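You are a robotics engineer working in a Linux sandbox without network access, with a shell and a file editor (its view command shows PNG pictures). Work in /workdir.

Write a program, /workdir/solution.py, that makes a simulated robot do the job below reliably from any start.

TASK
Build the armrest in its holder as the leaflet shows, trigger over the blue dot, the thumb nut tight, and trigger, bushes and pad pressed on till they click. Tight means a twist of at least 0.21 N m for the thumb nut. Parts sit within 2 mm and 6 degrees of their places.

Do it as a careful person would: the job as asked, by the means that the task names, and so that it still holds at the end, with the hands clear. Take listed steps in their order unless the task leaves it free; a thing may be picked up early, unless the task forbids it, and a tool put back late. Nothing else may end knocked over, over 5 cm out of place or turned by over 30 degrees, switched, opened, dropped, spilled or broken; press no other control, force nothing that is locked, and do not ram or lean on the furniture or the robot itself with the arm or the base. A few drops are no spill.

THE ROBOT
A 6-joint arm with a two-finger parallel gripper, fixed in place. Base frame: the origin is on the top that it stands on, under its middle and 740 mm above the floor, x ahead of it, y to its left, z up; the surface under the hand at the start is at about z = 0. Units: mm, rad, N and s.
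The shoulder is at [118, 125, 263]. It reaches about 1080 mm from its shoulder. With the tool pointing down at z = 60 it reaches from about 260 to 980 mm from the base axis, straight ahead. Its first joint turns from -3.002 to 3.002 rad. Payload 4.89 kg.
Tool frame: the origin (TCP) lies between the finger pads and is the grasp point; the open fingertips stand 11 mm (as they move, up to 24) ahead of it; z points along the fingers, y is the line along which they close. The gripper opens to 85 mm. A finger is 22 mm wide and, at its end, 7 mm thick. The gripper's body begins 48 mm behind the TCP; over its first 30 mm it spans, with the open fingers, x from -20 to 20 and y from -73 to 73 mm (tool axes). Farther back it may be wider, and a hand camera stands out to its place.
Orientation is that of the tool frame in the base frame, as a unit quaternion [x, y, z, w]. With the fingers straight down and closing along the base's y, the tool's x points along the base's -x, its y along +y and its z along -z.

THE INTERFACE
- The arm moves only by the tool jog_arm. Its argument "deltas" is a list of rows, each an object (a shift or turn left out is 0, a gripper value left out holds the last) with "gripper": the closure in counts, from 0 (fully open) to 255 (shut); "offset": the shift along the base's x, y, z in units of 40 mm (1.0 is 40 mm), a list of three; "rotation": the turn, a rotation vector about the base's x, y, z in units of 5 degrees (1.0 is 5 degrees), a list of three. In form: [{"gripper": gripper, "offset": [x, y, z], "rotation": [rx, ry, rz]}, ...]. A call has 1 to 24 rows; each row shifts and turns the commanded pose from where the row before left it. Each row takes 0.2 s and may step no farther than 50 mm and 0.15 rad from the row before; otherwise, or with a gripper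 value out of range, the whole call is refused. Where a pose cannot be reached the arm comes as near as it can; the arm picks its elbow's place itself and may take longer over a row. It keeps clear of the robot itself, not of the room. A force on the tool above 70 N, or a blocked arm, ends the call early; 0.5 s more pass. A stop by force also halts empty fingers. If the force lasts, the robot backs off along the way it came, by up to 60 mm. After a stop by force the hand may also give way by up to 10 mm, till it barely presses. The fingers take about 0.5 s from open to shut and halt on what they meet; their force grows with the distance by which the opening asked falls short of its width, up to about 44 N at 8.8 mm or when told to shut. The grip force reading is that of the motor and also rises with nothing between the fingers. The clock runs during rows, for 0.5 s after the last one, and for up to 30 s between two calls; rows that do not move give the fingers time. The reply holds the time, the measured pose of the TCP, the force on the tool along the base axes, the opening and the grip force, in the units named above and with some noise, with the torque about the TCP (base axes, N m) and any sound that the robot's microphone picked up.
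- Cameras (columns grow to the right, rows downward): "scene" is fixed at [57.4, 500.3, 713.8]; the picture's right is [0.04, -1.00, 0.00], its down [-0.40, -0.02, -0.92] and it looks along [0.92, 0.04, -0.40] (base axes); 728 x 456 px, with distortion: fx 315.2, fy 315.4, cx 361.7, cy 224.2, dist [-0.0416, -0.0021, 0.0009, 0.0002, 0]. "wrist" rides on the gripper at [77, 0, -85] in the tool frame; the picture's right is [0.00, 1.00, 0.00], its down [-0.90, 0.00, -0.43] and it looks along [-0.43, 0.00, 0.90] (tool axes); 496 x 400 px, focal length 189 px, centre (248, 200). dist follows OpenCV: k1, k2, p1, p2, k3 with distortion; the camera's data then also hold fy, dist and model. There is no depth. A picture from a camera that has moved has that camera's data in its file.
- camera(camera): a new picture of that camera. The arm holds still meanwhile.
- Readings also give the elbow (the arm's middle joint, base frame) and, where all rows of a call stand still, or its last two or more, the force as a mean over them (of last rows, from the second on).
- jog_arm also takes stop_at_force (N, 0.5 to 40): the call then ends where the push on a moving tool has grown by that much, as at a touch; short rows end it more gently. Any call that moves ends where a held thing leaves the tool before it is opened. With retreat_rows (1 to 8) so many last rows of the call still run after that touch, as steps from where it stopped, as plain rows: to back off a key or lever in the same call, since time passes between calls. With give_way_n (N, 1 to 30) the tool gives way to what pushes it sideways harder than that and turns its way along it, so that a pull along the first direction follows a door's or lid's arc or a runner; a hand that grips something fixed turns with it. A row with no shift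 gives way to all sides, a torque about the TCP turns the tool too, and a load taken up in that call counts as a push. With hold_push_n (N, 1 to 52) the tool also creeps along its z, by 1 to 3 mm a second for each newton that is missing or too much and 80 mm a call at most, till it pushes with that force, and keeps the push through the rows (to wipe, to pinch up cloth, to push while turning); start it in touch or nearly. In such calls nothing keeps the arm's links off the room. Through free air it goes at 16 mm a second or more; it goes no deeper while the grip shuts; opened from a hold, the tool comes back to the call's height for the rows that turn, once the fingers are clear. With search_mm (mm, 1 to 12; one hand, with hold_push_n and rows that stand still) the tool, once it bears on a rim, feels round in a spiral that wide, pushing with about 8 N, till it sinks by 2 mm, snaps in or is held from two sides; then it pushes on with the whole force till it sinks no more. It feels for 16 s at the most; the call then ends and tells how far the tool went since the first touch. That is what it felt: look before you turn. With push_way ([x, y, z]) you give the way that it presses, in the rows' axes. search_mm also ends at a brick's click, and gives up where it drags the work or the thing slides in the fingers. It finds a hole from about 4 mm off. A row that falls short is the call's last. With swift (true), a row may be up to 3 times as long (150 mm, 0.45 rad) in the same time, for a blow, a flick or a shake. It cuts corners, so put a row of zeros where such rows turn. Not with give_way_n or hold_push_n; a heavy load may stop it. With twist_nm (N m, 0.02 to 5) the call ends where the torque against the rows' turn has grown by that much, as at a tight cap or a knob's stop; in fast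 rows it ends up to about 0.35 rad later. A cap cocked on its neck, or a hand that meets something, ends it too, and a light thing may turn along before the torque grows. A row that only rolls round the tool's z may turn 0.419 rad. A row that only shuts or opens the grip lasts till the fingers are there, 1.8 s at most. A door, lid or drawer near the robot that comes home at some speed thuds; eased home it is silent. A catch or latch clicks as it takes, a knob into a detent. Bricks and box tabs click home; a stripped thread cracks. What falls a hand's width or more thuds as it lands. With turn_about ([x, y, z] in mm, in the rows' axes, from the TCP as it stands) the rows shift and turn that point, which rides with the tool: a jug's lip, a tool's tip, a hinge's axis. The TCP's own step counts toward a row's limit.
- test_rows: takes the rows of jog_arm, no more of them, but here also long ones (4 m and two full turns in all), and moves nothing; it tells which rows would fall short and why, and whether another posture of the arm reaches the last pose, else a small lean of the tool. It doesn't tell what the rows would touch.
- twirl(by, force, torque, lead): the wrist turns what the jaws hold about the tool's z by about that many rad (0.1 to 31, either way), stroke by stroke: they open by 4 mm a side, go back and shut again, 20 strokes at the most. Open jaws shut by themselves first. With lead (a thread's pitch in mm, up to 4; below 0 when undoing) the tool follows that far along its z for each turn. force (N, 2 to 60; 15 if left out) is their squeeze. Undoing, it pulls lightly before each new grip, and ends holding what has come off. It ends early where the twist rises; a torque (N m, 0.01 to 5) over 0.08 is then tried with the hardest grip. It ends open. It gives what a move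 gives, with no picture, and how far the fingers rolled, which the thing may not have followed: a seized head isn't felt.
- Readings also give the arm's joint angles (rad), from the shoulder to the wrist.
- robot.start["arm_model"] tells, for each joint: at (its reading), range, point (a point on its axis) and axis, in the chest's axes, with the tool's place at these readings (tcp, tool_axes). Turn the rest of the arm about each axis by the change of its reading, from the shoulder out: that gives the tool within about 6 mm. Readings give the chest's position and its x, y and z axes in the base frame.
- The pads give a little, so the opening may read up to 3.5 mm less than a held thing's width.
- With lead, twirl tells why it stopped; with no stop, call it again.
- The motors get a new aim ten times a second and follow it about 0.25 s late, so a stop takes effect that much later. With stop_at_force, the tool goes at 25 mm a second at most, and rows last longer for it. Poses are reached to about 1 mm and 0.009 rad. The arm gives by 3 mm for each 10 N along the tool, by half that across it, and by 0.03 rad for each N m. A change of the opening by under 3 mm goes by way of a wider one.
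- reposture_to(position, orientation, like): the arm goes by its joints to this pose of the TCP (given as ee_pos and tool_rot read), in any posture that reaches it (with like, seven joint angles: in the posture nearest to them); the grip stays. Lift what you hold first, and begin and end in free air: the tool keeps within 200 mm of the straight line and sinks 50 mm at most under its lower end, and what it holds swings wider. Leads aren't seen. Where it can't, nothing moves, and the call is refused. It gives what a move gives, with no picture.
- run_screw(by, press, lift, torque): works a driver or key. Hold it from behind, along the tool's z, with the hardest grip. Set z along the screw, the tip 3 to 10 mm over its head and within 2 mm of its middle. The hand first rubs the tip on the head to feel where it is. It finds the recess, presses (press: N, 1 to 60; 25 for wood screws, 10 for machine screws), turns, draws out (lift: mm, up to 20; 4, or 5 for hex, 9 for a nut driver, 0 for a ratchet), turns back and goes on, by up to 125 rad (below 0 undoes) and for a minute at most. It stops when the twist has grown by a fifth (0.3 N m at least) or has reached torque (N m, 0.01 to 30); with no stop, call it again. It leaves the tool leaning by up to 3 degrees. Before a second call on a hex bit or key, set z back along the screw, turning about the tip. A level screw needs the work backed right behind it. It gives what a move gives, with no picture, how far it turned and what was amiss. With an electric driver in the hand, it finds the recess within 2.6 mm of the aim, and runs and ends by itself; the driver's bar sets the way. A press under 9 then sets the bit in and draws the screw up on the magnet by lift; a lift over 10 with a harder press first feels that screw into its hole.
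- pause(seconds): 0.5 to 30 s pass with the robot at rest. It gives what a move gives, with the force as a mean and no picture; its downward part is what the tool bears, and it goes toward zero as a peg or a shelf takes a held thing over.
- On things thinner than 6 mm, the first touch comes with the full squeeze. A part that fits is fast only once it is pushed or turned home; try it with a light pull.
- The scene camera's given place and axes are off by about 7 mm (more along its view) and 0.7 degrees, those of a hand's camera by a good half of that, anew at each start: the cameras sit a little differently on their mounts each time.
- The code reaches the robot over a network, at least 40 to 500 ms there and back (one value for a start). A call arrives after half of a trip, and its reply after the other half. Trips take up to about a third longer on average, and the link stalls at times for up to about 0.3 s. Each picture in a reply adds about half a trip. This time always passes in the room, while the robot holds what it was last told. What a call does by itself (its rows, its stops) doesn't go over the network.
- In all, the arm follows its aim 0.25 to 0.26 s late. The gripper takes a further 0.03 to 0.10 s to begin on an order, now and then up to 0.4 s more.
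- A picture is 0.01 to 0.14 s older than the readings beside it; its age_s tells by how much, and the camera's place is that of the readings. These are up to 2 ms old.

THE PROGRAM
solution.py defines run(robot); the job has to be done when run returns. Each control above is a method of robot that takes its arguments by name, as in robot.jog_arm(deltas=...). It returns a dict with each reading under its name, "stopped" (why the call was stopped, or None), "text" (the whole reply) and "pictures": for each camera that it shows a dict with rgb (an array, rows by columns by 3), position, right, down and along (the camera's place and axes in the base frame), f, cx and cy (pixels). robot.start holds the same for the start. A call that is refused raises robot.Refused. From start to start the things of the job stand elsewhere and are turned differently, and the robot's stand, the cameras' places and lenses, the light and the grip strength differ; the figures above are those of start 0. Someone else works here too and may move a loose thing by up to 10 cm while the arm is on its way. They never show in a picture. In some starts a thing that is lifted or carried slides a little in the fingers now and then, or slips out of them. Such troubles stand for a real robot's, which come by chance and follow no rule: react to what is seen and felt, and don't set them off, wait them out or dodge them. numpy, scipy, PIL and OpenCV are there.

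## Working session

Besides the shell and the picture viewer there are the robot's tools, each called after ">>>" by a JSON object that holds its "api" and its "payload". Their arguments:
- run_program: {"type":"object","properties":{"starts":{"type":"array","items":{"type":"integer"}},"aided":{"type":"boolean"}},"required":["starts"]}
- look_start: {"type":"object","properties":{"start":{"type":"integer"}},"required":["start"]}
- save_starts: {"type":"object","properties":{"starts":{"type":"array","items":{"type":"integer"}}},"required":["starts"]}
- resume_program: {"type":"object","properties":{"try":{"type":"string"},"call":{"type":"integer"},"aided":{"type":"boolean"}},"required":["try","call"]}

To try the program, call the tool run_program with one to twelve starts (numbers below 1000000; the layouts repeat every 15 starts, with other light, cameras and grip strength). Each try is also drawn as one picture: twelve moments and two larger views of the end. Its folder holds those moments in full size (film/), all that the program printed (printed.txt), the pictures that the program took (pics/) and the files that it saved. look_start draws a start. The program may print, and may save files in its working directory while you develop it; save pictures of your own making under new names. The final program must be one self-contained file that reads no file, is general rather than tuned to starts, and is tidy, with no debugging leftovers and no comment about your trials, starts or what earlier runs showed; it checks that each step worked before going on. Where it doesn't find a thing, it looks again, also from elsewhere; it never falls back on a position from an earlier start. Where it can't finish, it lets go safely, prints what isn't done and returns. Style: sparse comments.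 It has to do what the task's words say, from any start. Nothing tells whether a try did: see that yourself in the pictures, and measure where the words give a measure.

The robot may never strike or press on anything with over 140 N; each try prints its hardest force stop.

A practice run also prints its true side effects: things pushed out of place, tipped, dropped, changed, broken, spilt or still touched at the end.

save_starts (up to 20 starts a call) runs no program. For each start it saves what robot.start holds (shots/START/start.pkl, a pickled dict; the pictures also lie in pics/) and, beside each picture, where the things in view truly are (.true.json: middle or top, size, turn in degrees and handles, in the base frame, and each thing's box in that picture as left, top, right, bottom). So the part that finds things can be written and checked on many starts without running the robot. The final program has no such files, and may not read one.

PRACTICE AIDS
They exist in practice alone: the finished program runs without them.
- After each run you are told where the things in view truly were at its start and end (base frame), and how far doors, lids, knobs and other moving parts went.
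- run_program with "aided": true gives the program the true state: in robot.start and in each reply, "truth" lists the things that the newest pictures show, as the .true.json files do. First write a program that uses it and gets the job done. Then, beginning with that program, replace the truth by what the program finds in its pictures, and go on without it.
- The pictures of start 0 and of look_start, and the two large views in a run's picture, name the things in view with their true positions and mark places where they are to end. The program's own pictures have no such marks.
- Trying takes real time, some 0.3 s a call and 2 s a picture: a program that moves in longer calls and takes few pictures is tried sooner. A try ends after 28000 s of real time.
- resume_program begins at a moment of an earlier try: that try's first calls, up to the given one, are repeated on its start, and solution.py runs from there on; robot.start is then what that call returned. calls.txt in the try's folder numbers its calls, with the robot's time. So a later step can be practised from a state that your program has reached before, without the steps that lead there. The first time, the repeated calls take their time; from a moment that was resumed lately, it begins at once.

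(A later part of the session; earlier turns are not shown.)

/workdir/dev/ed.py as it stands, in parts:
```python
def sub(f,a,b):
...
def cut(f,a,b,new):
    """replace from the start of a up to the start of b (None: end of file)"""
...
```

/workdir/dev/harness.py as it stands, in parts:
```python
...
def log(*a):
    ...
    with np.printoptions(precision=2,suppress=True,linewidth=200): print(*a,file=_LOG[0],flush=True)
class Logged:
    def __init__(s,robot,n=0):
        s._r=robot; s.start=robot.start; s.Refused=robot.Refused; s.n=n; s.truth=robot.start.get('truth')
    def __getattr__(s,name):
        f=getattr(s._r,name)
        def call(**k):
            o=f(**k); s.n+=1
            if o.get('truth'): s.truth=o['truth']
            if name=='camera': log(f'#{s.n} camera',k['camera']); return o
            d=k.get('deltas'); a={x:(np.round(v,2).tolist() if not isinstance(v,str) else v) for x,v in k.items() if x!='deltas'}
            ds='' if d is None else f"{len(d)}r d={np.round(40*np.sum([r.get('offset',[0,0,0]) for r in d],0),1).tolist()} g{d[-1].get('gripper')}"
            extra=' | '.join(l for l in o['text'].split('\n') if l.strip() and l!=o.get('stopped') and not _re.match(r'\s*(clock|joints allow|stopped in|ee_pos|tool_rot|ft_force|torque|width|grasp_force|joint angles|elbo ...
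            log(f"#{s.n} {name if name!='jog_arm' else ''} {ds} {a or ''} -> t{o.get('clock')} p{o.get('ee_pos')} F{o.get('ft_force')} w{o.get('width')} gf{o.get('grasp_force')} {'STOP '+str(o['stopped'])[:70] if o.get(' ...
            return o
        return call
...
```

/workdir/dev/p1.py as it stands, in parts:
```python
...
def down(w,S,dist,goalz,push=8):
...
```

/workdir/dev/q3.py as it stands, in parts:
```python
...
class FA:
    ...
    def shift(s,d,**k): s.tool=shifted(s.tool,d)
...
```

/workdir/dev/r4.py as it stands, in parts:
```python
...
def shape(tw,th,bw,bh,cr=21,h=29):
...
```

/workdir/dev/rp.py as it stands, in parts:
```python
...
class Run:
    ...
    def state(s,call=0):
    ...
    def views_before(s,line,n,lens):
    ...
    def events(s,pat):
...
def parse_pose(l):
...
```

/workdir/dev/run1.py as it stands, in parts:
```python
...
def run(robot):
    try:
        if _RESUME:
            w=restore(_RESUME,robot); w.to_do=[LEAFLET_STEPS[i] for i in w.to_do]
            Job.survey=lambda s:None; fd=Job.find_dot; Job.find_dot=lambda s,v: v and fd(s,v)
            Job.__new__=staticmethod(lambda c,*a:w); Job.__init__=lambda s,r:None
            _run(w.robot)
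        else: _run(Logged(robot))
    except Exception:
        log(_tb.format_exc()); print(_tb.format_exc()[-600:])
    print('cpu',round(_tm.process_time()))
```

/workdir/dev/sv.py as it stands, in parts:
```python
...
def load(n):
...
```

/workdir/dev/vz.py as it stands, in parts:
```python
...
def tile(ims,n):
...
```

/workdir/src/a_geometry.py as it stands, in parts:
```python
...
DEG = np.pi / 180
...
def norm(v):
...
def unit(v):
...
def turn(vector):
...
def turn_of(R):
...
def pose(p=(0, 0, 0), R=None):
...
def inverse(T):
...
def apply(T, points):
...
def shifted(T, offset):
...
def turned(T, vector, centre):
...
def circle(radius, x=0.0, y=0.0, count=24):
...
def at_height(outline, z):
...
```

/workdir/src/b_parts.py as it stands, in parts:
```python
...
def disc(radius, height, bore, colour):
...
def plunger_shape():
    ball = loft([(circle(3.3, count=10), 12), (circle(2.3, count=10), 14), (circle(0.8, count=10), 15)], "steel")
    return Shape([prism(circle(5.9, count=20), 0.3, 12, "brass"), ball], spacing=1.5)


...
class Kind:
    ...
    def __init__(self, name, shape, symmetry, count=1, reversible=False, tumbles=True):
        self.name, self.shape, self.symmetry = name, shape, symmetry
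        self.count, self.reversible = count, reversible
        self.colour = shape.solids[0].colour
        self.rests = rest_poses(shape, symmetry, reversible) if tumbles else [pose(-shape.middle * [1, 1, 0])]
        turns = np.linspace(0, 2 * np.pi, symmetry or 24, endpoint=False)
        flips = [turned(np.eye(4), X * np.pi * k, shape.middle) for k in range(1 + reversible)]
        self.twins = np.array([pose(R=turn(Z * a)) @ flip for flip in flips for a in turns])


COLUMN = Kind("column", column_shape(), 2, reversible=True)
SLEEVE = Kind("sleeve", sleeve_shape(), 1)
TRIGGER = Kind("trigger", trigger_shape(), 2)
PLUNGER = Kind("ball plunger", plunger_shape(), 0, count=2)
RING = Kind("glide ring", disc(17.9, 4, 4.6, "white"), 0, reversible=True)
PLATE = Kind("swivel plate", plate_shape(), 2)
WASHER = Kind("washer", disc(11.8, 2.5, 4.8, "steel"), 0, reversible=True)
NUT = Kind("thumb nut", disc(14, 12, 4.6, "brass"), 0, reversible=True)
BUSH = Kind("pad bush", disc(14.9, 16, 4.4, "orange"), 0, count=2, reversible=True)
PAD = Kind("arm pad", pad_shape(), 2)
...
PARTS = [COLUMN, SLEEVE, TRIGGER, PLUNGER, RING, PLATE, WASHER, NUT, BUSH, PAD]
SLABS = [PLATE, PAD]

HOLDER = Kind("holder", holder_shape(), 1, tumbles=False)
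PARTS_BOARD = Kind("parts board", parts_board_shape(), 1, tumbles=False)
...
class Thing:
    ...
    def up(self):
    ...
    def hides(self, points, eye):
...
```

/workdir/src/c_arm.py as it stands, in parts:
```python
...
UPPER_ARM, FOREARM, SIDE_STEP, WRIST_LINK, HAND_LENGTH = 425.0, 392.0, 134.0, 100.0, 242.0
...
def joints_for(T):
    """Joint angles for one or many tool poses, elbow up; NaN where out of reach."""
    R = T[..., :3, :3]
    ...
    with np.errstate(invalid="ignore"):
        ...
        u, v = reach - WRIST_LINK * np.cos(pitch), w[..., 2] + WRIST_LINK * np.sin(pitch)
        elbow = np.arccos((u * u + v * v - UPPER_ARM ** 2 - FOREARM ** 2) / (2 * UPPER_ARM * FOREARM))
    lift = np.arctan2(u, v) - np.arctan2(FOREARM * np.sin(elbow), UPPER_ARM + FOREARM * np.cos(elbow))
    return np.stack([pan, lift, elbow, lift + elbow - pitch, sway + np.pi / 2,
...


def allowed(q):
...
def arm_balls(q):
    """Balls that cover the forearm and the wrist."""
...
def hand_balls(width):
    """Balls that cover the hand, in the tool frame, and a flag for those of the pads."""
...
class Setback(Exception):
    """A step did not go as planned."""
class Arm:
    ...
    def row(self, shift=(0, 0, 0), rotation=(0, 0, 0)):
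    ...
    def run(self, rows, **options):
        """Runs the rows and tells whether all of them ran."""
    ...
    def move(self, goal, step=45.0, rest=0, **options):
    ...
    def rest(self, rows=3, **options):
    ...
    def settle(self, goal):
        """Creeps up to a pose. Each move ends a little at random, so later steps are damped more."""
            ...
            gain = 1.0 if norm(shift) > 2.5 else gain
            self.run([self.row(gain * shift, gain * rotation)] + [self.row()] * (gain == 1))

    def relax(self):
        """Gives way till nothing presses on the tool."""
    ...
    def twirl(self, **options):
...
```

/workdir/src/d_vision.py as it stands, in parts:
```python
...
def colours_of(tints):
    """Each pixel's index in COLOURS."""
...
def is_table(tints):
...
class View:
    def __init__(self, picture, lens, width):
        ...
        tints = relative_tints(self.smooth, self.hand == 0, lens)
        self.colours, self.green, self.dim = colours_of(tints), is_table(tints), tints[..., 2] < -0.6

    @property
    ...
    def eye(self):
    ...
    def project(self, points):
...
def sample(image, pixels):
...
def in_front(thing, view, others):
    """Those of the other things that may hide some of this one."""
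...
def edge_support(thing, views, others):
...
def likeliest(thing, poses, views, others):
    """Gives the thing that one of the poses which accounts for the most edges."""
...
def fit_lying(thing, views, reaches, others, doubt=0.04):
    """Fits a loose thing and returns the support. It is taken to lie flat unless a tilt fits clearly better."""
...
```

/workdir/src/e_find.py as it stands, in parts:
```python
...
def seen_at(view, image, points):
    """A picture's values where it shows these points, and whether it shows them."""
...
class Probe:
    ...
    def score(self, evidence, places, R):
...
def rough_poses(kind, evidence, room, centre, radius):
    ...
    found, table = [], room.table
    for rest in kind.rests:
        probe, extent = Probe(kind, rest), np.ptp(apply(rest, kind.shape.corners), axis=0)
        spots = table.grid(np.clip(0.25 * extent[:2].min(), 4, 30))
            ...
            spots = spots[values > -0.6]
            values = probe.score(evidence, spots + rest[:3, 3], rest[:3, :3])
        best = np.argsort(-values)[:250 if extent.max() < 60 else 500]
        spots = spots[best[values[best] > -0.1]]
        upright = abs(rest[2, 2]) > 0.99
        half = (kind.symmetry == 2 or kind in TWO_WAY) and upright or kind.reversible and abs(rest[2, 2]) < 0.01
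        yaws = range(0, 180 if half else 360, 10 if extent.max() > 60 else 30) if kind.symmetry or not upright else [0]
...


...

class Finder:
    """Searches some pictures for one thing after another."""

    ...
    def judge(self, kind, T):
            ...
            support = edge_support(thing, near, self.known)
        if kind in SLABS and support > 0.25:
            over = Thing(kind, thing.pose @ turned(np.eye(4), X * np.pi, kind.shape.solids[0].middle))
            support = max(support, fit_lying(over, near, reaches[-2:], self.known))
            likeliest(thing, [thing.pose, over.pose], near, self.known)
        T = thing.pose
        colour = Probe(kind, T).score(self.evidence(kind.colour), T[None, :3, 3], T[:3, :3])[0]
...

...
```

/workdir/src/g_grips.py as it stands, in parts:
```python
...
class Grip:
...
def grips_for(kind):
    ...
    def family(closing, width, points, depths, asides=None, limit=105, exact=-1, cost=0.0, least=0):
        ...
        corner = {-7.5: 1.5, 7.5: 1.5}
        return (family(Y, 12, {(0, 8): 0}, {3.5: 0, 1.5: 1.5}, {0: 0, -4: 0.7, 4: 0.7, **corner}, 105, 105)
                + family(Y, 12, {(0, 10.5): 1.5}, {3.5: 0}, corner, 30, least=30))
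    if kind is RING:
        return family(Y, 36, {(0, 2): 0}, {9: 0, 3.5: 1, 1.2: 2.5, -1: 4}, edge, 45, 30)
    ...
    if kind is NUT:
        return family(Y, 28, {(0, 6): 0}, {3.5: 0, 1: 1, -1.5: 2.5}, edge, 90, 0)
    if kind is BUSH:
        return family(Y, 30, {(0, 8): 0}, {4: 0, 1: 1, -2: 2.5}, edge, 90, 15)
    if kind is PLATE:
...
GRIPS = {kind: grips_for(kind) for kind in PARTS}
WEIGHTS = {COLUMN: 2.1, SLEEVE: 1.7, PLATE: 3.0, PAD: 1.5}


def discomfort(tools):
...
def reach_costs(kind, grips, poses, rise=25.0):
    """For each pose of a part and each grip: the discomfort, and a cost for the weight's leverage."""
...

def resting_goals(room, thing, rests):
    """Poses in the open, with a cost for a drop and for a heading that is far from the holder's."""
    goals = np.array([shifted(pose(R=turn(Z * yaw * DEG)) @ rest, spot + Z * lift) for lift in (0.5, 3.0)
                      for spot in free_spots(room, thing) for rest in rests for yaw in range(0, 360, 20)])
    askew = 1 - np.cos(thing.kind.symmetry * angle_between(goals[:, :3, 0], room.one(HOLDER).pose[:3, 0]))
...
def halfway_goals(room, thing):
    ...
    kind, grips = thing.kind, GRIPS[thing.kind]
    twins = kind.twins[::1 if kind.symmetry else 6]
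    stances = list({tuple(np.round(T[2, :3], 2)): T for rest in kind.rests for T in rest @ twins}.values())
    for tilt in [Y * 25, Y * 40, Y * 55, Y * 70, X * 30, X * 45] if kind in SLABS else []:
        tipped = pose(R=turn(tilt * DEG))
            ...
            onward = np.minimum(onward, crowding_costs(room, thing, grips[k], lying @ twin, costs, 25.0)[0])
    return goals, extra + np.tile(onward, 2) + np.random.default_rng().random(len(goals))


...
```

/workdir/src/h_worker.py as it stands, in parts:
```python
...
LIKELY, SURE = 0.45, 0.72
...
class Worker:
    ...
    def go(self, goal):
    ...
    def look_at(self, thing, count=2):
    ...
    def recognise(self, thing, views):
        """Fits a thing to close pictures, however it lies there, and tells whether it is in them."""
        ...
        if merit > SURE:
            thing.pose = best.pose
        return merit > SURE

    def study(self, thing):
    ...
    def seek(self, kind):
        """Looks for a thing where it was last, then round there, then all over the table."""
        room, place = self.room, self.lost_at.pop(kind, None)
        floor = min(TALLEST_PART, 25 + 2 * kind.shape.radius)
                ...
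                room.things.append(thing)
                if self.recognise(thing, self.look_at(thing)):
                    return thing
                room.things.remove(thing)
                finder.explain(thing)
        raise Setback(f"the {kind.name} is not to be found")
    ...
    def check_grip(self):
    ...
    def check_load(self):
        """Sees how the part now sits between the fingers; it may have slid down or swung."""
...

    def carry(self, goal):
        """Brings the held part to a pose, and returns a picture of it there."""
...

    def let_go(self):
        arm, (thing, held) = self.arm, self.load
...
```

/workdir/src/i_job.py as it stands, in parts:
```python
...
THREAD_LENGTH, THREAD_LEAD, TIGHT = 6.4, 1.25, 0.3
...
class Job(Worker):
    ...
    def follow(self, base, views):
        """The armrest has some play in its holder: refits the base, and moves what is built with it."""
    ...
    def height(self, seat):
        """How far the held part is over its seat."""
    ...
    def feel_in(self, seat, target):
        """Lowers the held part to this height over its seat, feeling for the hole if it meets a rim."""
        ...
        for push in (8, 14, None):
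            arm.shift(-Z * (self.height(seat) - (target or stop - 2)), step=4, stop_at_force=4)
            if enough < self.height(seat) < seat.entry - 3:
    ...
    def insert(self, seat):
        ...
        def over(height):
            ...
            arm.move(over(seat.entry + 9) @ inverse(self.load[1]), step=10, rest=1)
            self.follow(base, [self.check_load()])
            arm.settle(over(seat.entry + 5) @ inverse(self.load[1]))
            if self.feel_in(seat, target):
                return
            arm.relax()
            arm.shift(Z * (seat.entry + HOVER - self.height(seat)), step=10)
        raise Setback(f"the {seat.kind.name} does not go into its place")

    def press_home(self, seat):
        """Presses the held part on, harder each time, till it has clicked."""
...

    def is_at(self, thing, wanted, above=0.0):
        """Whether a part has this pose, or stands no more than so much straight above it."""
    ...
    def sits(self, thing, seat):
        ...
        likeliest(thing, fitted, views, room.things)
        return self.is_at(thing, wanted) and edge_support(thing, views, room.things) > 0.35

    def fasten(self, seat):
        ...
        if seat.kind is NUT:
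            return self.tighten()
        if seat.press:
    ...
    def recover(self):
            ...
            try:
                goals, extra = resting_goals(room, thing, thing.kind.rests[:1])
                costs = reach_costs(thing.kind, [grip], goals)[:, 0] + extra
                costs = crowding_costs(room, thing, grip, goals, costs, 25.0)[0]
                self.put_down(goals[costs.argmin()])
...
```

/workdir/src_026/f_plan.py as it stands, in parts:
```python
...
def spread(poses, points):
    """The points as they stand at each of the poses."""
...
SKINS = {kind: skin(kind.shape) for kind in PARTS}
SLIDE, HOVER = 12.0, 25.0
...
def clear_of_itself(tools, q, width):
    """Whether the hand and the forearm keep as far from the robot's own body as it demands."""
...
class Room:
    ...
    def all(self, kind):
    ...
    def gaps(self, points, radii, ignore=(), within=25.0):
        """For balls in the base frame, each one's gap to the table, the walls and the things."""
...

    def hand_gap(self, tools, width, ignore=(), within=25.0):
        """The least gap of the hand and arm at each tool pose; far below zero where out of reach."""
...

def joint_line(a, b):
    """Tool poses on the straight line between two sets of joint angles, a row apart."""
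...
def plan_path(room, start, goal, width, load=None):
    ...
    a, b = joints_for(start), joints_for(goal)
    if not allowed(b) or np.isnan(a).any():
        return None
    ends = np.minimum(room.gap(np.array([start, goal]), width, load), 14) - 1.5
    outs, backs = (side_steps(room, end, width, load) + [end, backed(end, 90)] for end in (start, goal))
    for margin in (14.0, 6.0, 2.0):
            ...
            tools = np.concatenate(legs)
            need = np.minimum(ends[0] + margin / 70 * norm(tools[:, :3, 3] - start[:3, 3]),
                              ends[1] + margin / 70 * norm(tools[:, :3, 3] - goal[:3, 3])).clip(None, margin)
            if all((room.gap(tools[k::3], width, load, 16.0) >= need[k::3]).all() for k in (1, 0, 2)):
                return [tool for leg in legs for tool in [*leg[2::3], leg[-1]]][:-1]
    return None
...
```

```bash
cd /workdir && awk '/checkpoint thumb nut/{f=1} f{print; n++} n>75{exit}' runs/027_start44/log.txt | cut -c1-300 | tail -45; ls runs/027_start45 | head -30; grep -n -i "nut" runs/027_start45/log.txt | head -40 | cut -c1-220
```

```text
#699 camera wrist
    < check_load View held [-0.14, 0.0, 25.12] up[0.9, 0.0]- yaw-180.0 nominal [0.0, 0.0, 26.0] up[0.0, 0.0]- yaw180.0 support 0.59 cpu0
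    < follow None <sleeve [809.61, 59.83, 57.04] up[0.1, -0.1]+ yaw-0.3> cpu0
#700  2r d=[0.7, 0.1, -5.9] g255  -> t1503.1 p[810.3, 59.4, 199.1] F[-0.1, -0.5, -0.7] w27.0 gf33.3  | 
#701  1r d=[-0.1, 0.3, 0.1] g255  -> t1504.2 p[810.3, 59.3, 201.6] F[0.5, 0.3, 0.0] w27.0 gf33.5  | 
#702  1r d=[-0.1, 0.3, -0.8] g255  -> t1505.3 p[809.5, 60.0, 201.4] F[0.0, -0.5, -0.7] w27.0 gf33.8  | 
    > feel_in seat(thumb nut,0) 0.00
      < height 18.88  cpu0
#703  4r d=[0.0, 0.0, -14.5] g255 {'stop_at_force': 4} -> t1507.2 p[809.1, 60.2, 190.0] F[1.4, -0.5, 0.0] w27.0 gf33.5 STOP stopped in row 4: the force on the tool changed by as much as was aske | 
      < height 7.48  cpu0
      < height 7.48  cpu0
    < feel_in True  cpu0
  < insert None  cpu0
  > tighten 
#704 twirl  {'by': 18, 'force': 15, 'torque': 0.3, 'lead': 1.25} -> t1567.1 p[810.5, 59.7, 187.2] F[0.2, 0.0, 0.0] w40.7 gf0.1  | mean force: [0.0, 0.0, 0.07] | fingers rolled: 17.994 | strokes: 7
#705 twirl  {'by': 18, 'force': 15, 'torque': 0.3, 'lead': 1.25} -> t1634.5 p[810.9, 59.4, 185.0] F[0.4, 0.7, 0.9] w40.7 gf0.0  | mean force: [-0.17, -0.06, 0.13] | fingers rolled: 17.994 | strokes: 7
#706 twirl  {'by': 18, 'force': 15, 'torque': 0.3, 'lead': 1.25} -> t1659.0 p[811.1, 59.9, 185.1] F[-0.3, -0.2, -1.0] w40.7 gf0.0 STOP the twist at the wrist rose to the torque asked for | mean force: [-0.15, -0.07, 0.22] | fingers rolled: 2.356 | strokes: 3 | stopped: the twist at the wrist rose to
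#707  3r d=[0.0, 0.0, 35.0] g133  -> t1660.6 p[810.4, 59.2, 220.5] F[0.5, 0.4, 0.8] w40.7 gf0.0  | 
  < tighten True  cpu0
  > sits <thumb nut [808.72, 59.67, 164.82] up[0.1, 0.0]+ yaw-15.6> seat(thumb nut,0)
#708  1r d=[0.0, 0.0, 0.0] g0  -> t1662.1 p[810.4, 59.3, 220.3] F[-0.1, 0.5, -0.9] w85.3 gf0.1  | mean force: [-0.16, 0.21, -0.03]
#709  2r d=[32.4, 0.9, -16.8] g0  -> t1663.7 p[843.4, 61.3, 204.4] F[0.2, 0.5, -0.1] w85.3 gf0.0  | 
#710 camera wrist
#711  20r d=[-62.1, 15.3, -0.9] g0  -> t1669.3 p[782.2, 76.7, 202.1] F[-0.7, -0.2, -0.6] w85.3 gf0.0  | 
#712 camera wrist
    < look_around [2]  cpu0
    < follow None <sleeve [809.41, 59.6, 57.08] up[0.3, -0.2]+ yaw-0.9> cpu0
  < sits True <thumb nut [809.83, 59.32, 157.01] up[-1.1, -0.1]+ yaw-2.9> off[-0.2, 0.2, -0.4] support 0.73 cpu0
< try_step True  cpu2
#713  1r d=[0.0, 0.0, 0.0] g0  -> t1671.2 p[782.1, 76.4, 202.1] F[-0.3, -0.3, 0.1] w85.3 gf0.0  | mean force: [-0.29, 0.1, -0.3]
==== checkpoint pad bush after call 713  cpu 169
> try_step seat(pad bush,-50.0)
  > study <pad bush [577.16, 136.35, 0.85] up[1.7, 2.3]+ yaw90.3>
#714  12r d=[-232.7, 77.1, -152.2] g0  -> t1674.7 p[548.2, 154.5, 49.1] F[0.5, 0.6, 0.2] w85.3 gf0.1  | 
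#715 camera wrist
#716  20r d=[61.8, -17.2, 0.8] g0  -> t1680.3 p[610.5, 135.6, 51.4] F[-0.1, -0.3, -0.2] w85.3 gf0.1  | 
#717 camera wrist
    < look_around [2]  cpu0
    < recognise True <pad bush [577.51, 136.67, -0.2] up[-0.0, 0.0]+ yaw83.0> support 0.77 cpu0
  < study [2]  cpu1
  < plan_build Plan(c0.1 w30 pt[0, 0, 8] tcp[0.0, 0.0, 27.3] lean0/1 open48.0/48.0 goal[759.13, 59.44, 155.67] up[0.3, -1.3]+ yaw-1.0)  cpu0
  > take <pad bush [577.51, 136.67, -0.2] up[-0.0, 0.0]+ yaw83.0> Plan(c0.1 w30 pt[0, 0, 8] tcp[0.0, 0.0, 27.3] lean0/1 open48.0/48.0 goal[759.13, 59.44, 155.67] up[0.3, -1.3]+ yaw-1.0) [2]
#718  2r d=[-32.9, 1.7, 10.8] g0  -> t1683.1 p[576.5, 136.7, 62.4] F[0.4, -0.1, -0.5] w85.3 gf0.1  | 
#719  1r d=[0.0, 0.0, 0.0] g111  -> t1684.6 p[576.6, 136.8, 62.3] F[-0.8, -0.7, 0.0] w48.0 gf0.0  | mean force: [0.11, 0.05, -0.04]
#720 camera wrist
calls.txt
ck_149.pkl
ck_205.pkl
ck_241.pkl
ck_296.pkl
ck_353.pkl
ck_384.pkl
ck_461.pkl
ck_493.pkl
ck_51.pkl
film
film.png
log.txt
o038_recog.png
o042_recog.png
o046_recog.png
o050_recog.png
o055_recog.png
o069_load.png
o078_recog.png
o092_load.png
o1000_sits.png
o1004_recog.png
o101_recog.png
o1025_sits.png
o1029_recog.png
o1050_sits.png
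o1054_recog.png
o1075_sits.png
o1079_recog.png
54:  < recognise True <thumb nut [726.6, 220.97, 13.17] up[32.1, -47.5]+ yaw-178.3> support 0.73 cpu0
76:    <thumb nut [726.6, 220.97, 13.17] up[32.1, -47.5]+ yaw-178.3>
91:    > set_aside <thumb nut [726.6, 220.97, 13.17] up[32.1, -47.5]+ yaw-178.3>
92:      > study <thumb nut [726.6, 220.97, 13.17] up[32.1, -47.5]+ yaw-178.3>
98:        < recognise True <thumb nut [726.44, 220.89, 13.91] up[30.9, -48.2]- yaw-51.4> support 0.75 cpu0
101:      > take <thumb nut [726.44, 220.89, 13.91] up[30.9, -48.2]- yaw-51.4> Plan(c7.2 w28 pt[0, 0, 6] tcp[16.7, 0.0, 22.0] lean30/60 open46.0/46.0 goal[542.0, 314.0, 0.3] up[0.0, -0.0]+ yaw60.0) [2]
1024:==== checkpoint thumb nut after call 493  cpu 122
1025:> try_step seat(thumb nut,0)
1026:  > study <thumb nut [542.1, 312.16, 0.11] up[0.1, -0.1]+ yaw59.8>
1032:    < recognise True <thumb nut [541.96, 312.05, -0.2] up[0.0, -0.0]+ yaw84.5> support 0.71 cpu1
1035:  > take <thumb nut [541.96, 312.05, -0.2] up[0.0, -0.0]+ yaw84.5> Plan(c0.0 w28 pt[0, 0, 6] tcp[0.0, 0.0, 26.0] lean0/1 open46.0/46.0 goal[808.52, 160.14, 157.08] up[0.2, -0.6]+ yaw-0.1) [2]
1048:  > insert seat(thumb nut,0)
1060:    > feel_in seat(thumb nut,0) 0.00
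1073:  > sits <thumb nut [808.88, 160.55, 161.37] up[0.2, -0.8]+ yaw0.1> seat(thumb nut,0)
1081:  < sits True <thumb nut [809.81, 159.63, 156.57] up[0.2, 0.5]+ yaw0.8> off[0.4, -0.2, -0.6] support 0.78 cpu0
1083:> try_step seat(thumb nut,0)
1084:  > study <thumb nut [809.81, 159.63, 156.57] up[0.2, 0.5]+ yaw0.8>
1090:    < recognise True <thumb nut [809.74, 159.51, 157.34] up[-0.0, 0.0]+ yaw108.6> support 0.77 cpu1
1093:  > take <thumb nut [809.74, 159.51, 157.34] up[-0.0, 0.0]+ yaw108.6> Plan(c2.5 w28 pt[0, 0, 6] tcp[0.0, 0.0, 28.5] lean0/1 open46.0/46.0 goal[809.42, 159.96, 157.15] up[0.4, -0.5]+ yaw-0.1) [2]
1113:  > sits <thumb nut [809.74, 159.41, 157.32] up[-0.0, 0.0]+ yaw-1.5> seat(thumb nut,0)
1121:  < sits True <thumb nut [810.0, 160.36, 157.03] up[-0.1, 0.3]+ yaw-3.0> off[0.6, 0.0, -0.2] support 0.80 cpu0
1123:> try_step seat(thumb nut,0)
1124:  > study <thumb nut [810.0, 160.36, 157.03] up[-0.1, 0.3]+ yaw-3.0>
1130:    < recognise True <thumb nut [809.57, 160.21, 157.35] up[-0.0, 0.0]+ yaw-7.0> support 0.76 cpu0
1133:  > take <thumb nut [809.57, 160.21, 157.35] up[-0.0, 0.0]+ yaw-7.0> Plan(c4.0 w28 pt[0, 0, 6] tcp[0.0, 0.0, 26.0] lean0/1 open46.0/46.0 goal[809.39, 160.42, 157.18] up[0.5, -0.2]+ yaw-1.8) [2]
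1153:  > sits <thumb nut [809.59, 160.24, 157.36] up[-0.0, -0.0]+ yaw-2.5> seat(thumb nut,0)
1161:  < sits True <thumb nut [809.06, 160.7, 157.76] up[0.3, -1.8]+ yaw-0.1> off[-0.2, 0.8, 0.6] support 0.72 cpu0
1163:> try_step seat(thumb nut,0)
1164:  > study <thumb nut [809.06, 160.7, 157.76] up[0.3, -1.8]+ yaw-0.1>
1170:    < recognise True <thumb nut [809.31, 160.8, 156.95] up[0.0, 0.0]+ yaw101.6> support 0.79 cpu0
1173:  > take <thumb nut [809.31, 160.8, 156.95] up[0.0, 0.0]+ yaw101.6> Plan(c6.6 w28 pt[0, 0, 6] tcp[0.0, 0.0, 28.5] lean0/1 open46.0/46.0 goal[809.2, 159.78, 157.16] up[0.5, -0.4]+ yaw-1.2) [2]
1193:  > sits <thumb nut [809.29, 160.69, 156.93] up[-0.0, 0.0]+ yaw-4.6> seat(thumb nut,0)
1201:  < sits True <thumb nut [808.61, 159.71, 157.84] up[0.3, 0.5]+ yaw-1.0> off[-0.3, -0.1, 0.7] support 0.72 cpu0
1203:> try_step seat(thumb nut,0)
1204:  > study <thumb nut [808.61, 159.71, 157.84] up[0.3, 0.5]+ yaw-1.0>
1210:    < recognise True <thumb nut [808.49, 159.63, 156.77] up[-0.0, 0.0]+ yaw107.8> support 0.76 cpu0
1213:  > take <thumb nut [808.49, 159.63, 156.77] up[-0.0, 0.0]+ yaw107.8> Plan(c8.0 w28 pt[0, 0, 6] tcp[0.0, 0.0, 26.0] lean0/0 open46.0/46.0 goal[808.93, 159.85, 157.11] up[-0.0, -0.3]+ yaw-0.8) [2]
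1233:  > sits <thumb nut [808.51, 159.52, 156.78] up[-0.0, 0.0]+ yaw-3.2> seat(thumb nut,0)
1241:  < sits True <thumb nut [808.35, 160.96, 157.5] up[-0.2, 0.3]+ yaw-0.9> off[-0.4, 0.8, 0.4] support 0.73 cpu0
1243:> try_step seat(thumb nut,0)
```

```bash
cd /workdir && cat dev/rp.py dev/q7.py; ls runs | tail -40; grep -l "pad bush slipped" runs/02[4-7]*/log.txt; grep -l "thumb nut slipped" runs/02[4-7]*/log.txt
```

```text
# helpers to replay logged looks
import sys,glob,json,re,os; sys.path.insert(0,'/workdir'); sys.path.insert(0,'/workdir/dev')
import solution as S
from solution import *
from vz import save,tile,up,ortho
S.log=lambda *a:None
def loadview(f,lens,width=85.4):
    j=json.load(open(f[:-4]+'.json')); j['rgb']=cv2.imread(f)[...,::-1].copy(); return View(j,lens,width)
class Run:
    def __init__(s,prefix):
        s.d=sorted(glob.glob('/workdir/runs/'+prefix+'*'))[-1]+'/'; s.lines=open(s.d+'log.txt').read().split('\n')
        fs=sorted(glob.glob(s.d+'pics/*_wrist.png'),key=lambda f:int(f.split('/')[-1].split('_')[0]))
        s.cams=[]; w=85.4
        for i,l in enumerate(s.lines):
            m=re.search(r' w([\d.]+) gf',l)
            if m: w=float(m.group(1))
            m=re.match(r'#(\d+) camera',l)
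            if m: s.cams.append((i,int(m.group(1)),w))
        s.files=fs[len(fs)-len(s.cams):]
        s.cks=sorted(int(re.search(r'ck_(\d+)',f).group(1)) for f in glob.glob(s.d+'ck_*.pkl'))
    def state(s,call=0):
        c=[k for k in s.cks if k<=call] or s.cks[:1]
        return undump(s.d+f'ck_{c[-1]}.pkl')
    def views_before(s,line,n,lens):
        idx=[k for k,c in enumerate(s.cams) if c[0]<line][-n:]
        return [loadview(s.files[k],lens,s.cams[k][2]) for k in idx]
    def events(s,pat):
        call=0
        for i,l in enumerate(s.lines):
            m=re.match(r'#(\d+)',l)
            if m: call=int(m.group(1))
            if re.search(pat,l): yield i,call,l
def parse_pose(l):
    m=re.search(r'(\[[^\]]*\]) up(\[[^\]]*\])([+-]) yaw([-\d.]+)',l)
    p=eval(m.group(1)); u=np.radians(eval(m.group(2))); z=np.r_[u,(1 if m.group(3)=='+' else -1)*np.sqrt(max(0,1-u@u))]
    a=np.radians(float(m.group(4))); h=np.array([np.cos(a),np.sin(a),0])
    x=unit(h-Z*(h@z)/z[2]) if abs(z[2])>1e-3 else h
    return pose(p,np.column_stack([x,np.cross(z,x),z]))
from rp import *
r=Run('027_start47'); w=r.state(100)
i0=[i for i,c,l in r.events('> seek sleeve')][0]; i1=[i for i,c,l in r.events('! seek')][0]
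idx=[k for k,c in enumerate(r.cams) if i0<c[0]<i1]; print(len(idx))
ims=[]
for k in idx[:12]:
    v=loadview(r.files[k],w.lens,r.cams[k][2]); c=v.project(np.array([830,130,50.])); print(r.cams[k],v.eye.round(),c.round())
    s=min(4,norm(v.eye-[830,130,50])/130); M=np.array([[s,0,200-s*c[0]],[0,s,200-s*c[1]]]); ims.append(cv2.warpAffine(v.rgb,M,(400,400),flags=cv2.INTER_CUBIC))
save('a',tile(ims,4))
017_start7
018_start7
019_start7
020_start15
020_start16
020_start17
020_start18
020_start19
020_start20
020_start21
020_start22
021_start23
021_start24
021_start25
021_start26
021_start27
021_start28
021_start29
022_start37
022_start38
023_start37
023_start38
024_start38
025_start38
026_start30
026_start31
026_start32
026_start33
026_start34
026_start35
026_start36
026_start39
027_start40
027_start41
027_start42
027_start43
027_start44
027_start45
027_start46
027_start47
```

```bash
cd /workdir && cp -r src src_027 && cd dev && cat > e1.py <<'EOF'
from ed import *
# A
sub('e_find.py','''            values = probe.score(evidence, spots + rest[:3, 3], rest[:3, :3])
''','''            values = np.concatenate([probe.score(evidence, some + rest[:3, 3], rest[:3, :3])
                                     for some in np.array_split(spots, 1 + len(spots) // 5000)])
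''')
# E
sub('h_worker.py','self.room, self.lost_at.pop(kind, None)','self.room, self.lost_at.get(kind)')
sub('h_worker.py','''                if self.recognise(thing, self.look_at(thing)):
                    return thing
''','''                if self.recognise(thing, self.look_at(thing)):
                    self.lost_at.pop(kind, None)
                    return thing
''')
# F
sub('c_arm.py','''        elbow = np.arccos((u * u + v * v - UPPER_ARM ** 2 - FOREARM ** 2) / (2 * UPPER_ARM * FOREARM))
''','''    elbow = np.arccos(np.clip((u * u + v * v - UPPER_ARM ** 2 - FOREARM ** 2) / (2 * UPPER_ARM * FOREARM), -1, 1))
''')
sub('c_arm.py','''            self.run([self.row(gain * shift, gain * rotation)] + [self.row()] * (gain == 1))
''','''            self.move(turned(shifted(self.tool, gain * shift), gain * rotation, self.place + gain * shift), 10, gain == 1)
''')
cut('f_plan.py','    def hand_gap(','def joint_line','''    def hand_gap(self, tools, width, ignore=(), within=25.0, excused=False):
        """The least gap of the hand and arm at each tool pose; far below zero if out of range and not excused."""
        q = joints_for(tools)
        result = np.full(len(tools), -100.0)
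        ok = allowed(q)
        ok[ok] = clear_of_itself(tools[ok], q[ok], width)
        ok |= excused & np.isfinite(q).all(1)
        if ok.any():
            centres, radii, _ = hand_balls(width)
            big = radii > 10
            result[ok] = np.minimum.reduce([
                self.gaps(spread(tools[ok], centres[~big]), radii[~big], ignore, within).min(1),
                self.gaps(spread(tools[ok], centres[big]), radii[big], ignore, within + 3).min(1) - 3,
                self.gaps(*arm_balls(q[ok]), ignore, within + 5).min(1) - 5])
        return result

    def gap(self, tools, width, load=None, within=25.0, excused=False):
        """The same with a held part, given as (thing, its pose in the tool frame), which may slide down."""
        if load is None:
            return self.hand_gap(tools, width, (), within, excused)
        thing, held = load
        points = spread(tools @ held, SKINS[thing.kind])
        part = self.gaps(np.hstack([points, points - SLIDE * Z]), 0.0, [thing], within).min(1)
        return np.minimum(part, self.hand_gap(tools, width, [thing], within, excused))


''')
sub('f_plan.py','''    if not allowed(b) or np.isnan(a).any():
        return None
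    ends = np.minimum(room.gap(np.array([start, goal]), width, load), 14) - 1.5
''','''    ends = room.gap(np.array([start, goal]), width, load, 14.0, True) - 1.5
    if not allowed(b) or ends.min() < -100:
        return None
''')
sub('f_plan.py','''            need = np.minimum(ends[0] + margin / 70 * norm(tools[:, :3, 3] - start[:3, 3]),
                              ends[1] + margin / 70 * norm(tools[:, :3, 3] - goal[:3, 3])).clip(None, margin)
            if all((room.gap(tools[k::3], width, load, 16.0) >= need[k::3]).all() for k in (1, 0, 2)):
''','''            away = norm(tools[:, None, :3, 3] - [start[:3, 3], goal[:3, 3]])
            need, near = (ends + margin / 70 * away).min(1).clip(None, margin), away.min(1) < [20, 60][not allowed(a)]
            if all((room.gap(tools[k::3], width, load, 16.0, near[k::3]) >= need[k::3]).all() for k in (1, 0, 2)):
''')
cut('h_worker.py','    def carry(','    def let_go','''    def holds_at(self, goal):
        """Whether the held part is close to a pose, whatever its height."""
        thing = self.load[0]
        off = norm((thing.corners - apply(goal, thing.shape.corners))[:, :2]).max()
        return off < 8 and norm(turn_of(thing.pose[:3, :3] @ goal[:3, :3].T)) < 7 * DEG

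    def carry(self, goal):
        """Brings the held part to a pose, and returns a picture of it there."""
        for _ in range(3):
            self.go(goal @ inverse(self.load[1]))
            view = self.check_load()
            if self.holds_at(goal):
                return view
        raise Setback(f"the {self.load[0].kind.name} does not stay put in the fingers")

''')
sub('i_job.py','''            self.follow(base, [self.check_load()])
            arm.settle(over(seat.entry + 5) @ inverse(self.load[1]))
            if self.feel_in(seat, target):
                return
            arm.relax()
''','''            self.follow(base, [self.check_load()])
            if self.holds_at(over(seat.entry + 9)):
                arm.settle(over(seat.entry + 5) @ inverse(self.load[1]))
                if self.feel_in(seat, target):
                    return
            arm.relax()
''')
# G
sub('g_grips.py','''    return goals, extra + np.tile(onward, 2) + np.random.default_rng().random(len(goals))
''','''    by_heading = onward.reshape(-1, len(HEADINGS))
    onward = ndimage.convolve1d(by_heading, [0.1, 0.8, 0.1], mode="wrap").clip(by_heading).ravel()
    return goals, extra + np.tile(onward, 2) + np.random.default_rng().random(len(goals))
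''')
sub('g_grips.py','for rest in rests for yaw in range(0, 360, 20)])','for rest in rests for yaw in HEADINGS])')
sub('g_grips.py','''WEIGHTS = {COLUMN: 2.1, SLEEVE: 1.7, PLATE: 3.0, PAD: 1.5}
''','''WEIGHTS = {COLUMN: 2.1, SLEEVE: 1.7, PLATE: 3.0, PAD: 1.5}
HEADINGS = range(0, 360, 20)
''')
# H
sub('../dev/harness.py','''            o=f(**k); s.n+=1
''','''            o=f(**k); s.n+=1
            s.t0=getattr(s,'t0_',None) or o.get('clock',0); s.t0_=s.t0
''' if False else '''            o=f(**k); s.n+=1
            if (o.get('clock') or 0)>_CAP: raise TimeUp()
''')
sub('../dev/harness.py','class Logged:','_CAP=2700\nclass TimeUp(BaseException): pass\nclass Logged:')
sub('../dev/run1.py','''    except Exception:
        log(_tb''','''    except TimeUp: print('TIME UP')
    except Exception:
        log(_tb''')
EOF
python3 e1.py && cd .. && dev/mkd.sh && cat > dev/q9.py <<'EOF'
# plunger end colours
from rp import *
rows=[]; ims=[]
for pre in sorted(glob.glob('/workdir/runs/02[67]_*')):
    try: r=Run(pre.split('/')[-1]); w=r.state(100)
    except Exception as e: continue
    for i,c,l in r.events(r'< recognise True <ball plunger'):
        T=parse_pose(l)
        if abs(T[2,2])<0.2: continue
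        vs=r.views_before(i,2,w.lens)
        for v in vs:
            for z,side in [(12,1),(0.3,-1)]:
                ce=apply(T,[0,0,z]); facing=side*T[:3,2]@unit(v.eye-ce)
                if facing<0.15: continue
                warm=np.log((v.smooth[...,0]+4)/(v.smooth[...,2]+4))
                f=sample(warm,v.project(apply(T,at_height(circle(1.3,count=8),z+side*0.8)))).mean()
                rim=sample(warm,v.project(apply(T,at_height(circle(4.6,count=12),z))))
                rows.append((pre[-7:],c,side,round(facing,2),round(norm(v.eye-ce)),round(float(f),2),round(float(np.median(rim)),2),round(T[2,2],2)))
for x in rows: print(*x,end=' | ')
EOF
cd dev && python3 q9.py
```

```text
start30 295 1 0.35 162 0.13 0.51 0.21 | start30 299 1 0.34 161 0.15 0.5 0.2 | start30 303 1 0.35 162 0.12 0.5 0.21 | start30 307 1 0.37 162 0.12 0.55 0.23 | start30 311 1 0.38 161 0.14 0.59 0.23 | start30 315 1 0.37 161 0.12 0.56 0.21 | start30 319 1 0.37 162 0.12 0.48 0.24 | start30 323 1 0.37 162 0.11 0.5 0.23 | start30 327 1 0.38 161 0.12 0.5 0.24 | start30 335 1 0.34 163 0.11 0.48 0.21 | start31 201 1 0.74 121 0.14 1.05 1.0 | start31 201 1 0.87 119 0.1 0.95 1.0 | start31 235 1 0.88 119 0.13 0.88 1.0 | start31 235 1 0.88 119 0.11 0.91 1.0 | start32 520 1 0.89 119 0.03 0.86 1.0 | start32 520 1 0.56 120 0.03 0.62 1.0 | start32 551 1 0.88 119 0.05 0.99 1.0 | start32 551 1 0.74 122 0.01 0.88 1.0 | start33 46 1 0.87 153 0.11 0.92 1.0 | start33 46 1 0.73 153 0.08 0.91 1.0 | start33 68 1 0.87 107 0.06 0.94 1.0 | start33 68 1 0.87 108 0.11 0.88 1.0 | start33 236 1 0.88 109 0.12 1.15 1.0 | start33 236 1 0.87 108 0.07 0.9 1.0 | start33 267 1 0.86 108 0.07 1.16 1.0 | start33 267 1 0.87 108 0.06 1.05 1.0 | start34 181 1 0.86 111 0.18 1.24 1.0 | start34 181 1 0.88 119 0.13 1.16 1.0 | start34 215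 1 0.88 113 0.16 0.98 1.0 | start34 215 1 0.87 115 0.13 1.14 1.0 | start35 41 1 0.88 119 0.14 0.89 1.0 | start35 41 1 0.87 119 0.11 0.97 1.0 | start35 46 1 0.73 121 0.1 0.76 1.0 | start35 46 1 0.87 118 0.1 0.92 1.0 | start35 201 1 0.89 119 0.09 0.88 1.0 | start35 201 1 0.87 119 0.11 0.99 1.0 | start35 232 1 0.88 119 0.12 0.92 1.0 | start35 232 1 0.87 118 0.13 1.01 1.0 | start36 167 1 0.83 80 0.06 0.06 1.0 | start36 167 1 0.49 149 0.05 0.86 1.0 | start36 171 1 0.88 107 0.06 0.9 1.0 | start36 171 1 0.88 110 0.19 0.83 1.0 | start36 205 1 0.89 109 0.07 0.9 1.0 | start36 205 1 0.89 109 0.07 0.94 1.0 | start39 170 1 0.88 114 0.08 1.05 1.0 | start39 170 1 0.88 114 0.09 0.92 1.0 | start39 202 1 0.88 113 0.12 0.84 1.0 | start39 202 1 0.88 114 0.11 1.05 1.0 | start40 53 1 0.88 116 0.09 1.11 1.0 | start40 53 1 0.9 161 0.26 0.8 1.0 | start40 58 1 0.88 116 0.09 1.06 1.0 | start40 58 1 0.73 116 0.13 1.06 1.0 | start40 246 1 0.89 117 0.14 1.01 1.0 | start40 246 1 0.88 113 0.07 0.93 1.0 | start40 348 1 0.89 116 0.1 1.14 1.0 | start40 348 1 0.88 116 0.08 0.85 1.0 | start40 465 1 0.87 116 1.52 1.26 1.0 | start40 465 1 0.87 117 1.36 1.06 1.0 | start40 495 1 0.87 115 1.53 1.23 1.0 | start40 495 1 0.89 115 0.69 0.85 1.0 | start40 526 1 0.87 113 1.3 0.93 1.0 | start40 526 1 0.9 113 1.53 1.33 1.0 | start40 556 1 0.87 116 1.33 1.14 1.0 | start40 556 1 0.89 115 1.6 1.38 1.0 | start40 560 1 0.87 116 0.68 0.78 1.0 | start40 560 1 0.85 114 1.54 1.22 1.0 | start40 590 1 0.87 114 1.28 1.05 1.0 | start40 590 1 0.9 111 1.62 1.36 1.0 | start40 620 1 0.87 115 1.56 1.23 1.0 | start40 620 1 0.89 115 0.68 0.79 1.0 | start40 651 1 0.88 117 1.3 1.11 1.0 | start40 651 1 0.89 116 1.6 1.33 1.0 | start40 655 1 0.88 116 0.72 0.67 1.0 | start40 655 1 0.85 112 1.54 1.27 1.0 | start40 688 1 0.83 115 1.32 1.19 0.99 |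 start40 688 1 0.94 113 1.6 1.36 0.99 | start40 692 1 0.87 113 0.62 0.76 1.0 | start40 692 1 0.83 115 1.36 0.82 1.0 | start40 725 1 0.87 116 1.39 1.35 1.0 | start40 725 1 0.91 116 1.53 1.44 1.0 | start40 739 1 0.66 118 1.51 1.15 0.79 | start40 739 1 0.48 116 1.08 0.91 0.79 | start40 743 1 0.51 117 1.12 0.86 0.85 | start40 743 1 0.99 113 1.49 1.26 0.85 | start40 773 1 0.87 115 1.31 1.19 1.0 | start40 773 1 0.9 117 1.59 1.33 1.0 | start40 787 1 0.87 119 1.29 0.88 1.0 | start40 787 1 0.9 117 1.6 1.33 1.0 | start40 791 1 0.87 117 0.84 0.81 1.0 | start40 791 1 0.85 115 1.53 1.24 1.0 | start40 821 1 0.88 116 1.3 1.13 1.0 | start40 821 1 0.89 114 1.58 1.43 1.0 | start40 825 1 0.87 114 0.66 0.79 1.0 | start40 825 1 0.86 112 1.55 1.29 1.0 | start40 857 1 0.87 115 1.27 0.9 1.0 | start40 857 1 0.89 110 1.58 1.29 1.0 | start42 179 1 0.72 122 -0.07 0.78 1.0 | start42 179 1 0.98 120 -0.07 1.07 1.0 | start42 213 1 0.71 122 -0.03 0.86 1.0 | start42 213 1 0.87 121 -0.03 0.88 1.0 | start43 209 1 0.84 110 0.1 0.93 1.0 | start43 209 1 0.86 110 0.08 0.97 1.0 | start43 240 1 0.85 110 0.07 0.96 1.0 | start43 240 1 0.85 111 0.05 0.92 1.0 | start44 44 1 0.87 121 0.03 0.75 1.0 | start44 44 1 0.88 119 0.01 0.71 1.0 | start44 48 1 0.85 126 0.04 0.76 1.0 | start44 48 1 0.86 121 0.16 0.37 1.0 | start44 490 1 0.78 143 0.08 0.71 1.0 | start44 490 1 0.31 166 0.07 0.31 1.0 | start44 495 1 0.88 121 0.04 0.84 1.0 | start44 495 1 0.86 120 0.08 0.66 1.0 | start44 528 1 0.71 120 0.1 0.97 1.0 | start44 528 1 0.98 122 0.05 0.84 1.0 | start44 552 1 0.87 120 0.04 0.79 1.0 | start44 552 1 0.86 119 0.06 0.73 1.0 | start44 557 1 0.86 122 0.04 0.79 1.0 | start44 557 1 0.89 123 0.05 0.86 1.0 | start45 50 1 0.85 121 1.18 0.99 1.0 | start45 50 1 0.86 120 1.26 0.38 1.0 | start45 269 1 0.83 118 0.02 1.06 1.0 | start45 269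 1 0.85 122 0.11 0.68 1.0 | start45 322 1 0.87 123 0.04 0.94 1.0 | start45 322 1 0.87 124 -0.0 0.77 1.0 | start46 184 1 0.73 122 0.17 0.94 1.0 | start46 184 1 0.85 120 0.15 1.1 1.0 | start46 215 1 0.85 117 0.21 0.89 1.0 | start46 215 1 0.87 123 0.22 0.92 1.0 | start47 63 1 0.88 116 0.09 1.3 1.0 | start47 63 1 0.88 116 0.11 0.79 1.0 | start47 67 1 0.89 118 0.1 0.97 1.0 | start47 67 1 0.88 115 0.07 1.0 1.0 | 
```

```bash
cd /workdir/dev && cat > e2.py <<'EOF'
from ed import *
# B
sub('b_parts.py','(circle(0.8, count=10), 15)','(circle(1, count=10), 15)')
sub('b_parts.py','''        flips = [turned(np.eye(4), X * np.pi * k, shape.middle) for k in range(1 + reversible)]
        self.twins = np.array([pose(R=turn(Z * a)) @ flip for flip in flips for a in turns])
''','''        self.flip = turned(np.eye(4), X * np.pi, shape.solids[0].middle)
        self.twins = np.array([pose(R=turn(Z * a)) @ T for T in [np.eye(4), self.flip][:1 + reversible] for a in turns])
''')
sub('b_parts.py','disc(14, 12, 4.6, "brass"), 0, reversible=True)','disc(14, 12, 4.6, "brass"), 0)')
sub('b_parts.py','0, count=2, reversible=True)','0, count=2)')
sub('b_parts.py','''SLABS = [PLATE, PAD]
''','''SLABS = [PLATE, PAD]
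TWO_FACED = [NUT, BUSH]  # they look alike from both ends, but may catch only one way up
''')
sub('d_vision.py','''        self.colours, self.green, self.dim = colours_of(tints), is_table(tints), tints[..., 2] < -0.6
''','''        self.colours, self.green = colours_of(tints), is_table(tints)
        self.dim, self.warm = tints[..., 2] < -0.6, tints[..., 1] > 0.4
''')
sub('e_find.py','''class Finder:
''','''def ball_vote(thing, views, others):
    """From -1 to 1: whether a plunger's ends show as they should, the ball grey and the other end brass."""
    votes, weights = [0], [1e-6]
    for view, (z, side) in itertools.product(views, [(12.8, 1), (0, -1)]):
        points = apply(thing.pose, at_height(circle(1.3, count=8), z))
        (warm, shown), ray = seen_at(view, view.warm, points), view.eye - points[0]
        hidden = any(other.hides(points, view.eye).any() for other in in_front(thing, view, others))
        if shown.all() and not hidden and side * thing.up @ unit(ray) > 0.15:
            votes.append(side * (1 - 2 * warm.mean()))
            weights.append(side * thing.up @ unit(ray) / (ray @ ray))
    return np.average(votes, weights=weights)


class Finder:
''')
sub('e_find.py','''        if kind in SLABS and support > 0.25:
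            over = Thing(kind, thing.pose @ turned(np.eye(4), X * np.pi, kind.shape.solids[0].middle))
            support = max(support, fit_lying(over, near, reaches[-2:], self.known))
            likeliest(thing, [thing.pose, over.pose], near, self.known)
''','''        over = Thing(kind, thing.pose @ kind.flip)
        if kind in SLABS + [PLUNGER] and support > 0.25:
            other = fit_lying(over, near, reaches[-2:], self.known)
            lead = ball_vote(over, near, self.known) - ball_vote(thing, near, self.known) if kind is PLUNGER else 0
            likeliest(thing, [thing.pose, over.pose] if abs(lead) < 0.7 else [[thing, over][lead > 0].pose], near,
                      self.known)
            support = max(support, other)
        if kind in TWO_FACED and over.up[2] > 0.5:
            thing = over
'''.replace('[thing, over][lead > 0].pose','(over if lead > 0 else thing).pose'))
sub('e_find.py','''    for rest in kind.rests:
        probe, extent''','''    alike = kind.reversible or kind in TWO_FACED
    for rest in (rest for rest in kind.rests if not alike or rest[2, 2] > -0.99):
        probe, extent''')
sub('e_find.py','upright or kind.reversible and abs(rest[2, 2]) < 0.01','upright or alike and abs(rest[2, 2]) < 0.01')
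sub('h_worker.py','''            thing.pose = best.pose
        return merit > SURE
''','''            thing.pose = best.pose @ kind.flip if kind in TWO_FACED and best.up @ thing.up < -0.5 else best.pose
        return merit > SURE
''')
sub('g_grips.py','''{0: 0, -4: 0.7, 4: 0.7, **corner}, 105, 105)
''','''{0: 0, -4: 0.7, 4: 0.7, **corner}, 105, 105)
                + family(Y, 12, {(0, 4): 0}, {3.5: 0, 1: 1.5}, {0: 0, **corner}, 180, least=120)
''')
sub('g_grips.py','{3.5: 0, 1: 1, -1.5: 2.5}, edge, 90, 0)','{3.5: 0, 1: 1, -1.5: 2.5}, edge, 180, 0)')
sub('g_grips.py','{4: 0, 1: 1, -2: 2.5}, edge, 90, 15)','{4: 0, 1: 1, -2: 2.5}, edge, 180, 15)')
# C
sub('i_job.py','(target or stop - 2)','(target or stop / 3 - 2 * (not stop))')
cut('i_job.py','    def press_home(','    def is_at(','''    def draws_off(self, seat):
        """Tries the held part with a light pull; it is over its place if it has come off."""
        self.arm.relax()
        free = self.arm.shift(Z * (seat.entry + HOVER - self.height(seat)), step=4, stop_at_force=8)
        self.check_grip()
        return free

    def turn_back(self, seat):
        """A part that does not catch may be the wrong way up. It is drawn off, to be turned over."""
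        if seat.kind in TWO_FACED and self.draws_off(seat):
            thing, held = self.load
            self.load = thing, held @ thing.kind.flip
            raise Setback(f"the {seat.kind.name} does not catch")

    def press_home(self, seat):
        """Presses the held part on, harder each time, till it has clicked."""
        for share in (1, 1.5, 2):
            self.arm.rest(5, hold_push_n=min(50, share * seat.press), push_way=[0, 0, -1])
            if self.arm.clicks:
                break
        else:
            self.turn_back(seat)
        self.let_go()
        return self.arm.clicks > 0

    def tighten(self, seat):
        """Runs the held nut down its thread till it takes the full twist."""
        arm = self.arm
        if self.height(seat) < 0.65 * THREAD_LENGTH:
            self.turn_back(seat)
        self.load = None
        arm.relax()
        for _ in range(4):
            arm.twirl(by=18, force=15, torque=TIGHT, lead=THREAD_LEAD)
            if arm.stopped:
                break
        tight = "rose to the torque" in (arm.stopped or "")
        arm.shift(35 * Z, step=12)
        return tight

''')
sub('i_job.py','return self.tighten()','return self.tighten(seat)')
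sub('i_job.py','''        return self.is_at(thing, wanted) and edge_support(thing, views, room.things) > 0.35
''','''        right_way_up = thing.kind is not PLUNGER or ball_vote(thing, views, room.things) > -0.3
        return self.is_at(thing, wanted) and edge_support(thing, views, room.things) > 0.35 and right_way_up
''')
sub('i_job.py','''                goals, extra = resting_goals(room, thing, thing.kind.rests[:1])
                costs = reach_costs(thing.kind, [grip], goals)[:, 0] + extra
''','''                goals, extra = resting_goals(room, thing, stances_of(thing.kind))
                costs = reach_costs(thing.kind, [grip], goals)[:, 0] + extra - 10 * goals[:, 2, 2]
''')
sub('g_grips.py','''    twins = kind.twins[::1 if kind.symmetry else 6]
    stances = list({tuple(np.round(T[2, :3], 2)): T for rest in kind.rests for T in rest @ twins}.values())
''','''    twins, stances = kind.twins[::1 if kind.symmetry else 6], stances_of(kind)
''')
sub('g_grips.py','''def resting_goals(''','''def stances_of(kind):
    """The ways in which a part can lie, with each of its like sides down."""
    twins = kind.twins[::1 if kind.symmetry else 6]
    return list({tuple(np.round(T[2, :3], 2)): T for rest in kind.rests for T in rest @ twins}.values())


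def resting_goals(''')
EOF
python3 e2.py && cd .. && grep -n "stop / 3" src/i_job.py && cat dev/q6.py
```

```text
101:            arm.shift(-Z * (self.height(seat) - (target or stop / 3 - 2 * (not stop))), step=4, stop_at_force=4)
# can each part be brought upright from each rest, anywhere?
from rp import *
import time
w=Run('026_start32').state(); room=w.room
rng=np.random.default_rng(0)
for kind in [k for k in PARTS if len(sys.argv)<2 or any(a in k.name for a in sys.argv[1:])]:
    t=room.one(kind); keep=t.pose
    for ri,rest in enumerate(kind.rests):
        out=[]
        for trial in range(3):
            spot=free_spots(room,t,3)[trial]; t.pose=shifted(pose(R=turn(Z*rng.uniform(0,6.3)))@rest,spot); seq=''; t0=time.time()
            for k in range(4):
                if (abs(t.up[2]) if kind.reversible else t.up[2])>.99: break
                p=plan_aside(room,t)
                if not p: seq+='NONE'; break
                a,b=p.start@p.grip.pose,p.goal@p.grip.pose; ln=lambda T: round(np.degrees(np.arccos(np.clip(-T[2,2],-1,1))))
                path=plan_path(room,shifted(a,25*Z),shifted(b,25*Z),p.grip.width,(t,inverse(p.grip.pose)))
                t.pose=p.goal; t.pose=shifted(t.pose,-Z*t.corners[:,2].min()); seq+=f'[c{p.cost:.0f} w{p.grip.width} x{p.grip.point[0]:.0f} {ln(a)}/{ln(b)} up{t.up[2]:.2f}{"" if path else " NOPATH"}]'
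                if kind in SLABS and t.up[2]>.2: t.pose=tipped_over(t)
            out.append(seq+f'{time.time()-t0:.0f}s')
        if ri: print(kind.name,f'{rest[2,2]:.2f}',' | '.join(out),flush=True)
    t.pose=keep
import resource; print(resource.getrusage(0).ru_maxrss/1e3,'MB')
```

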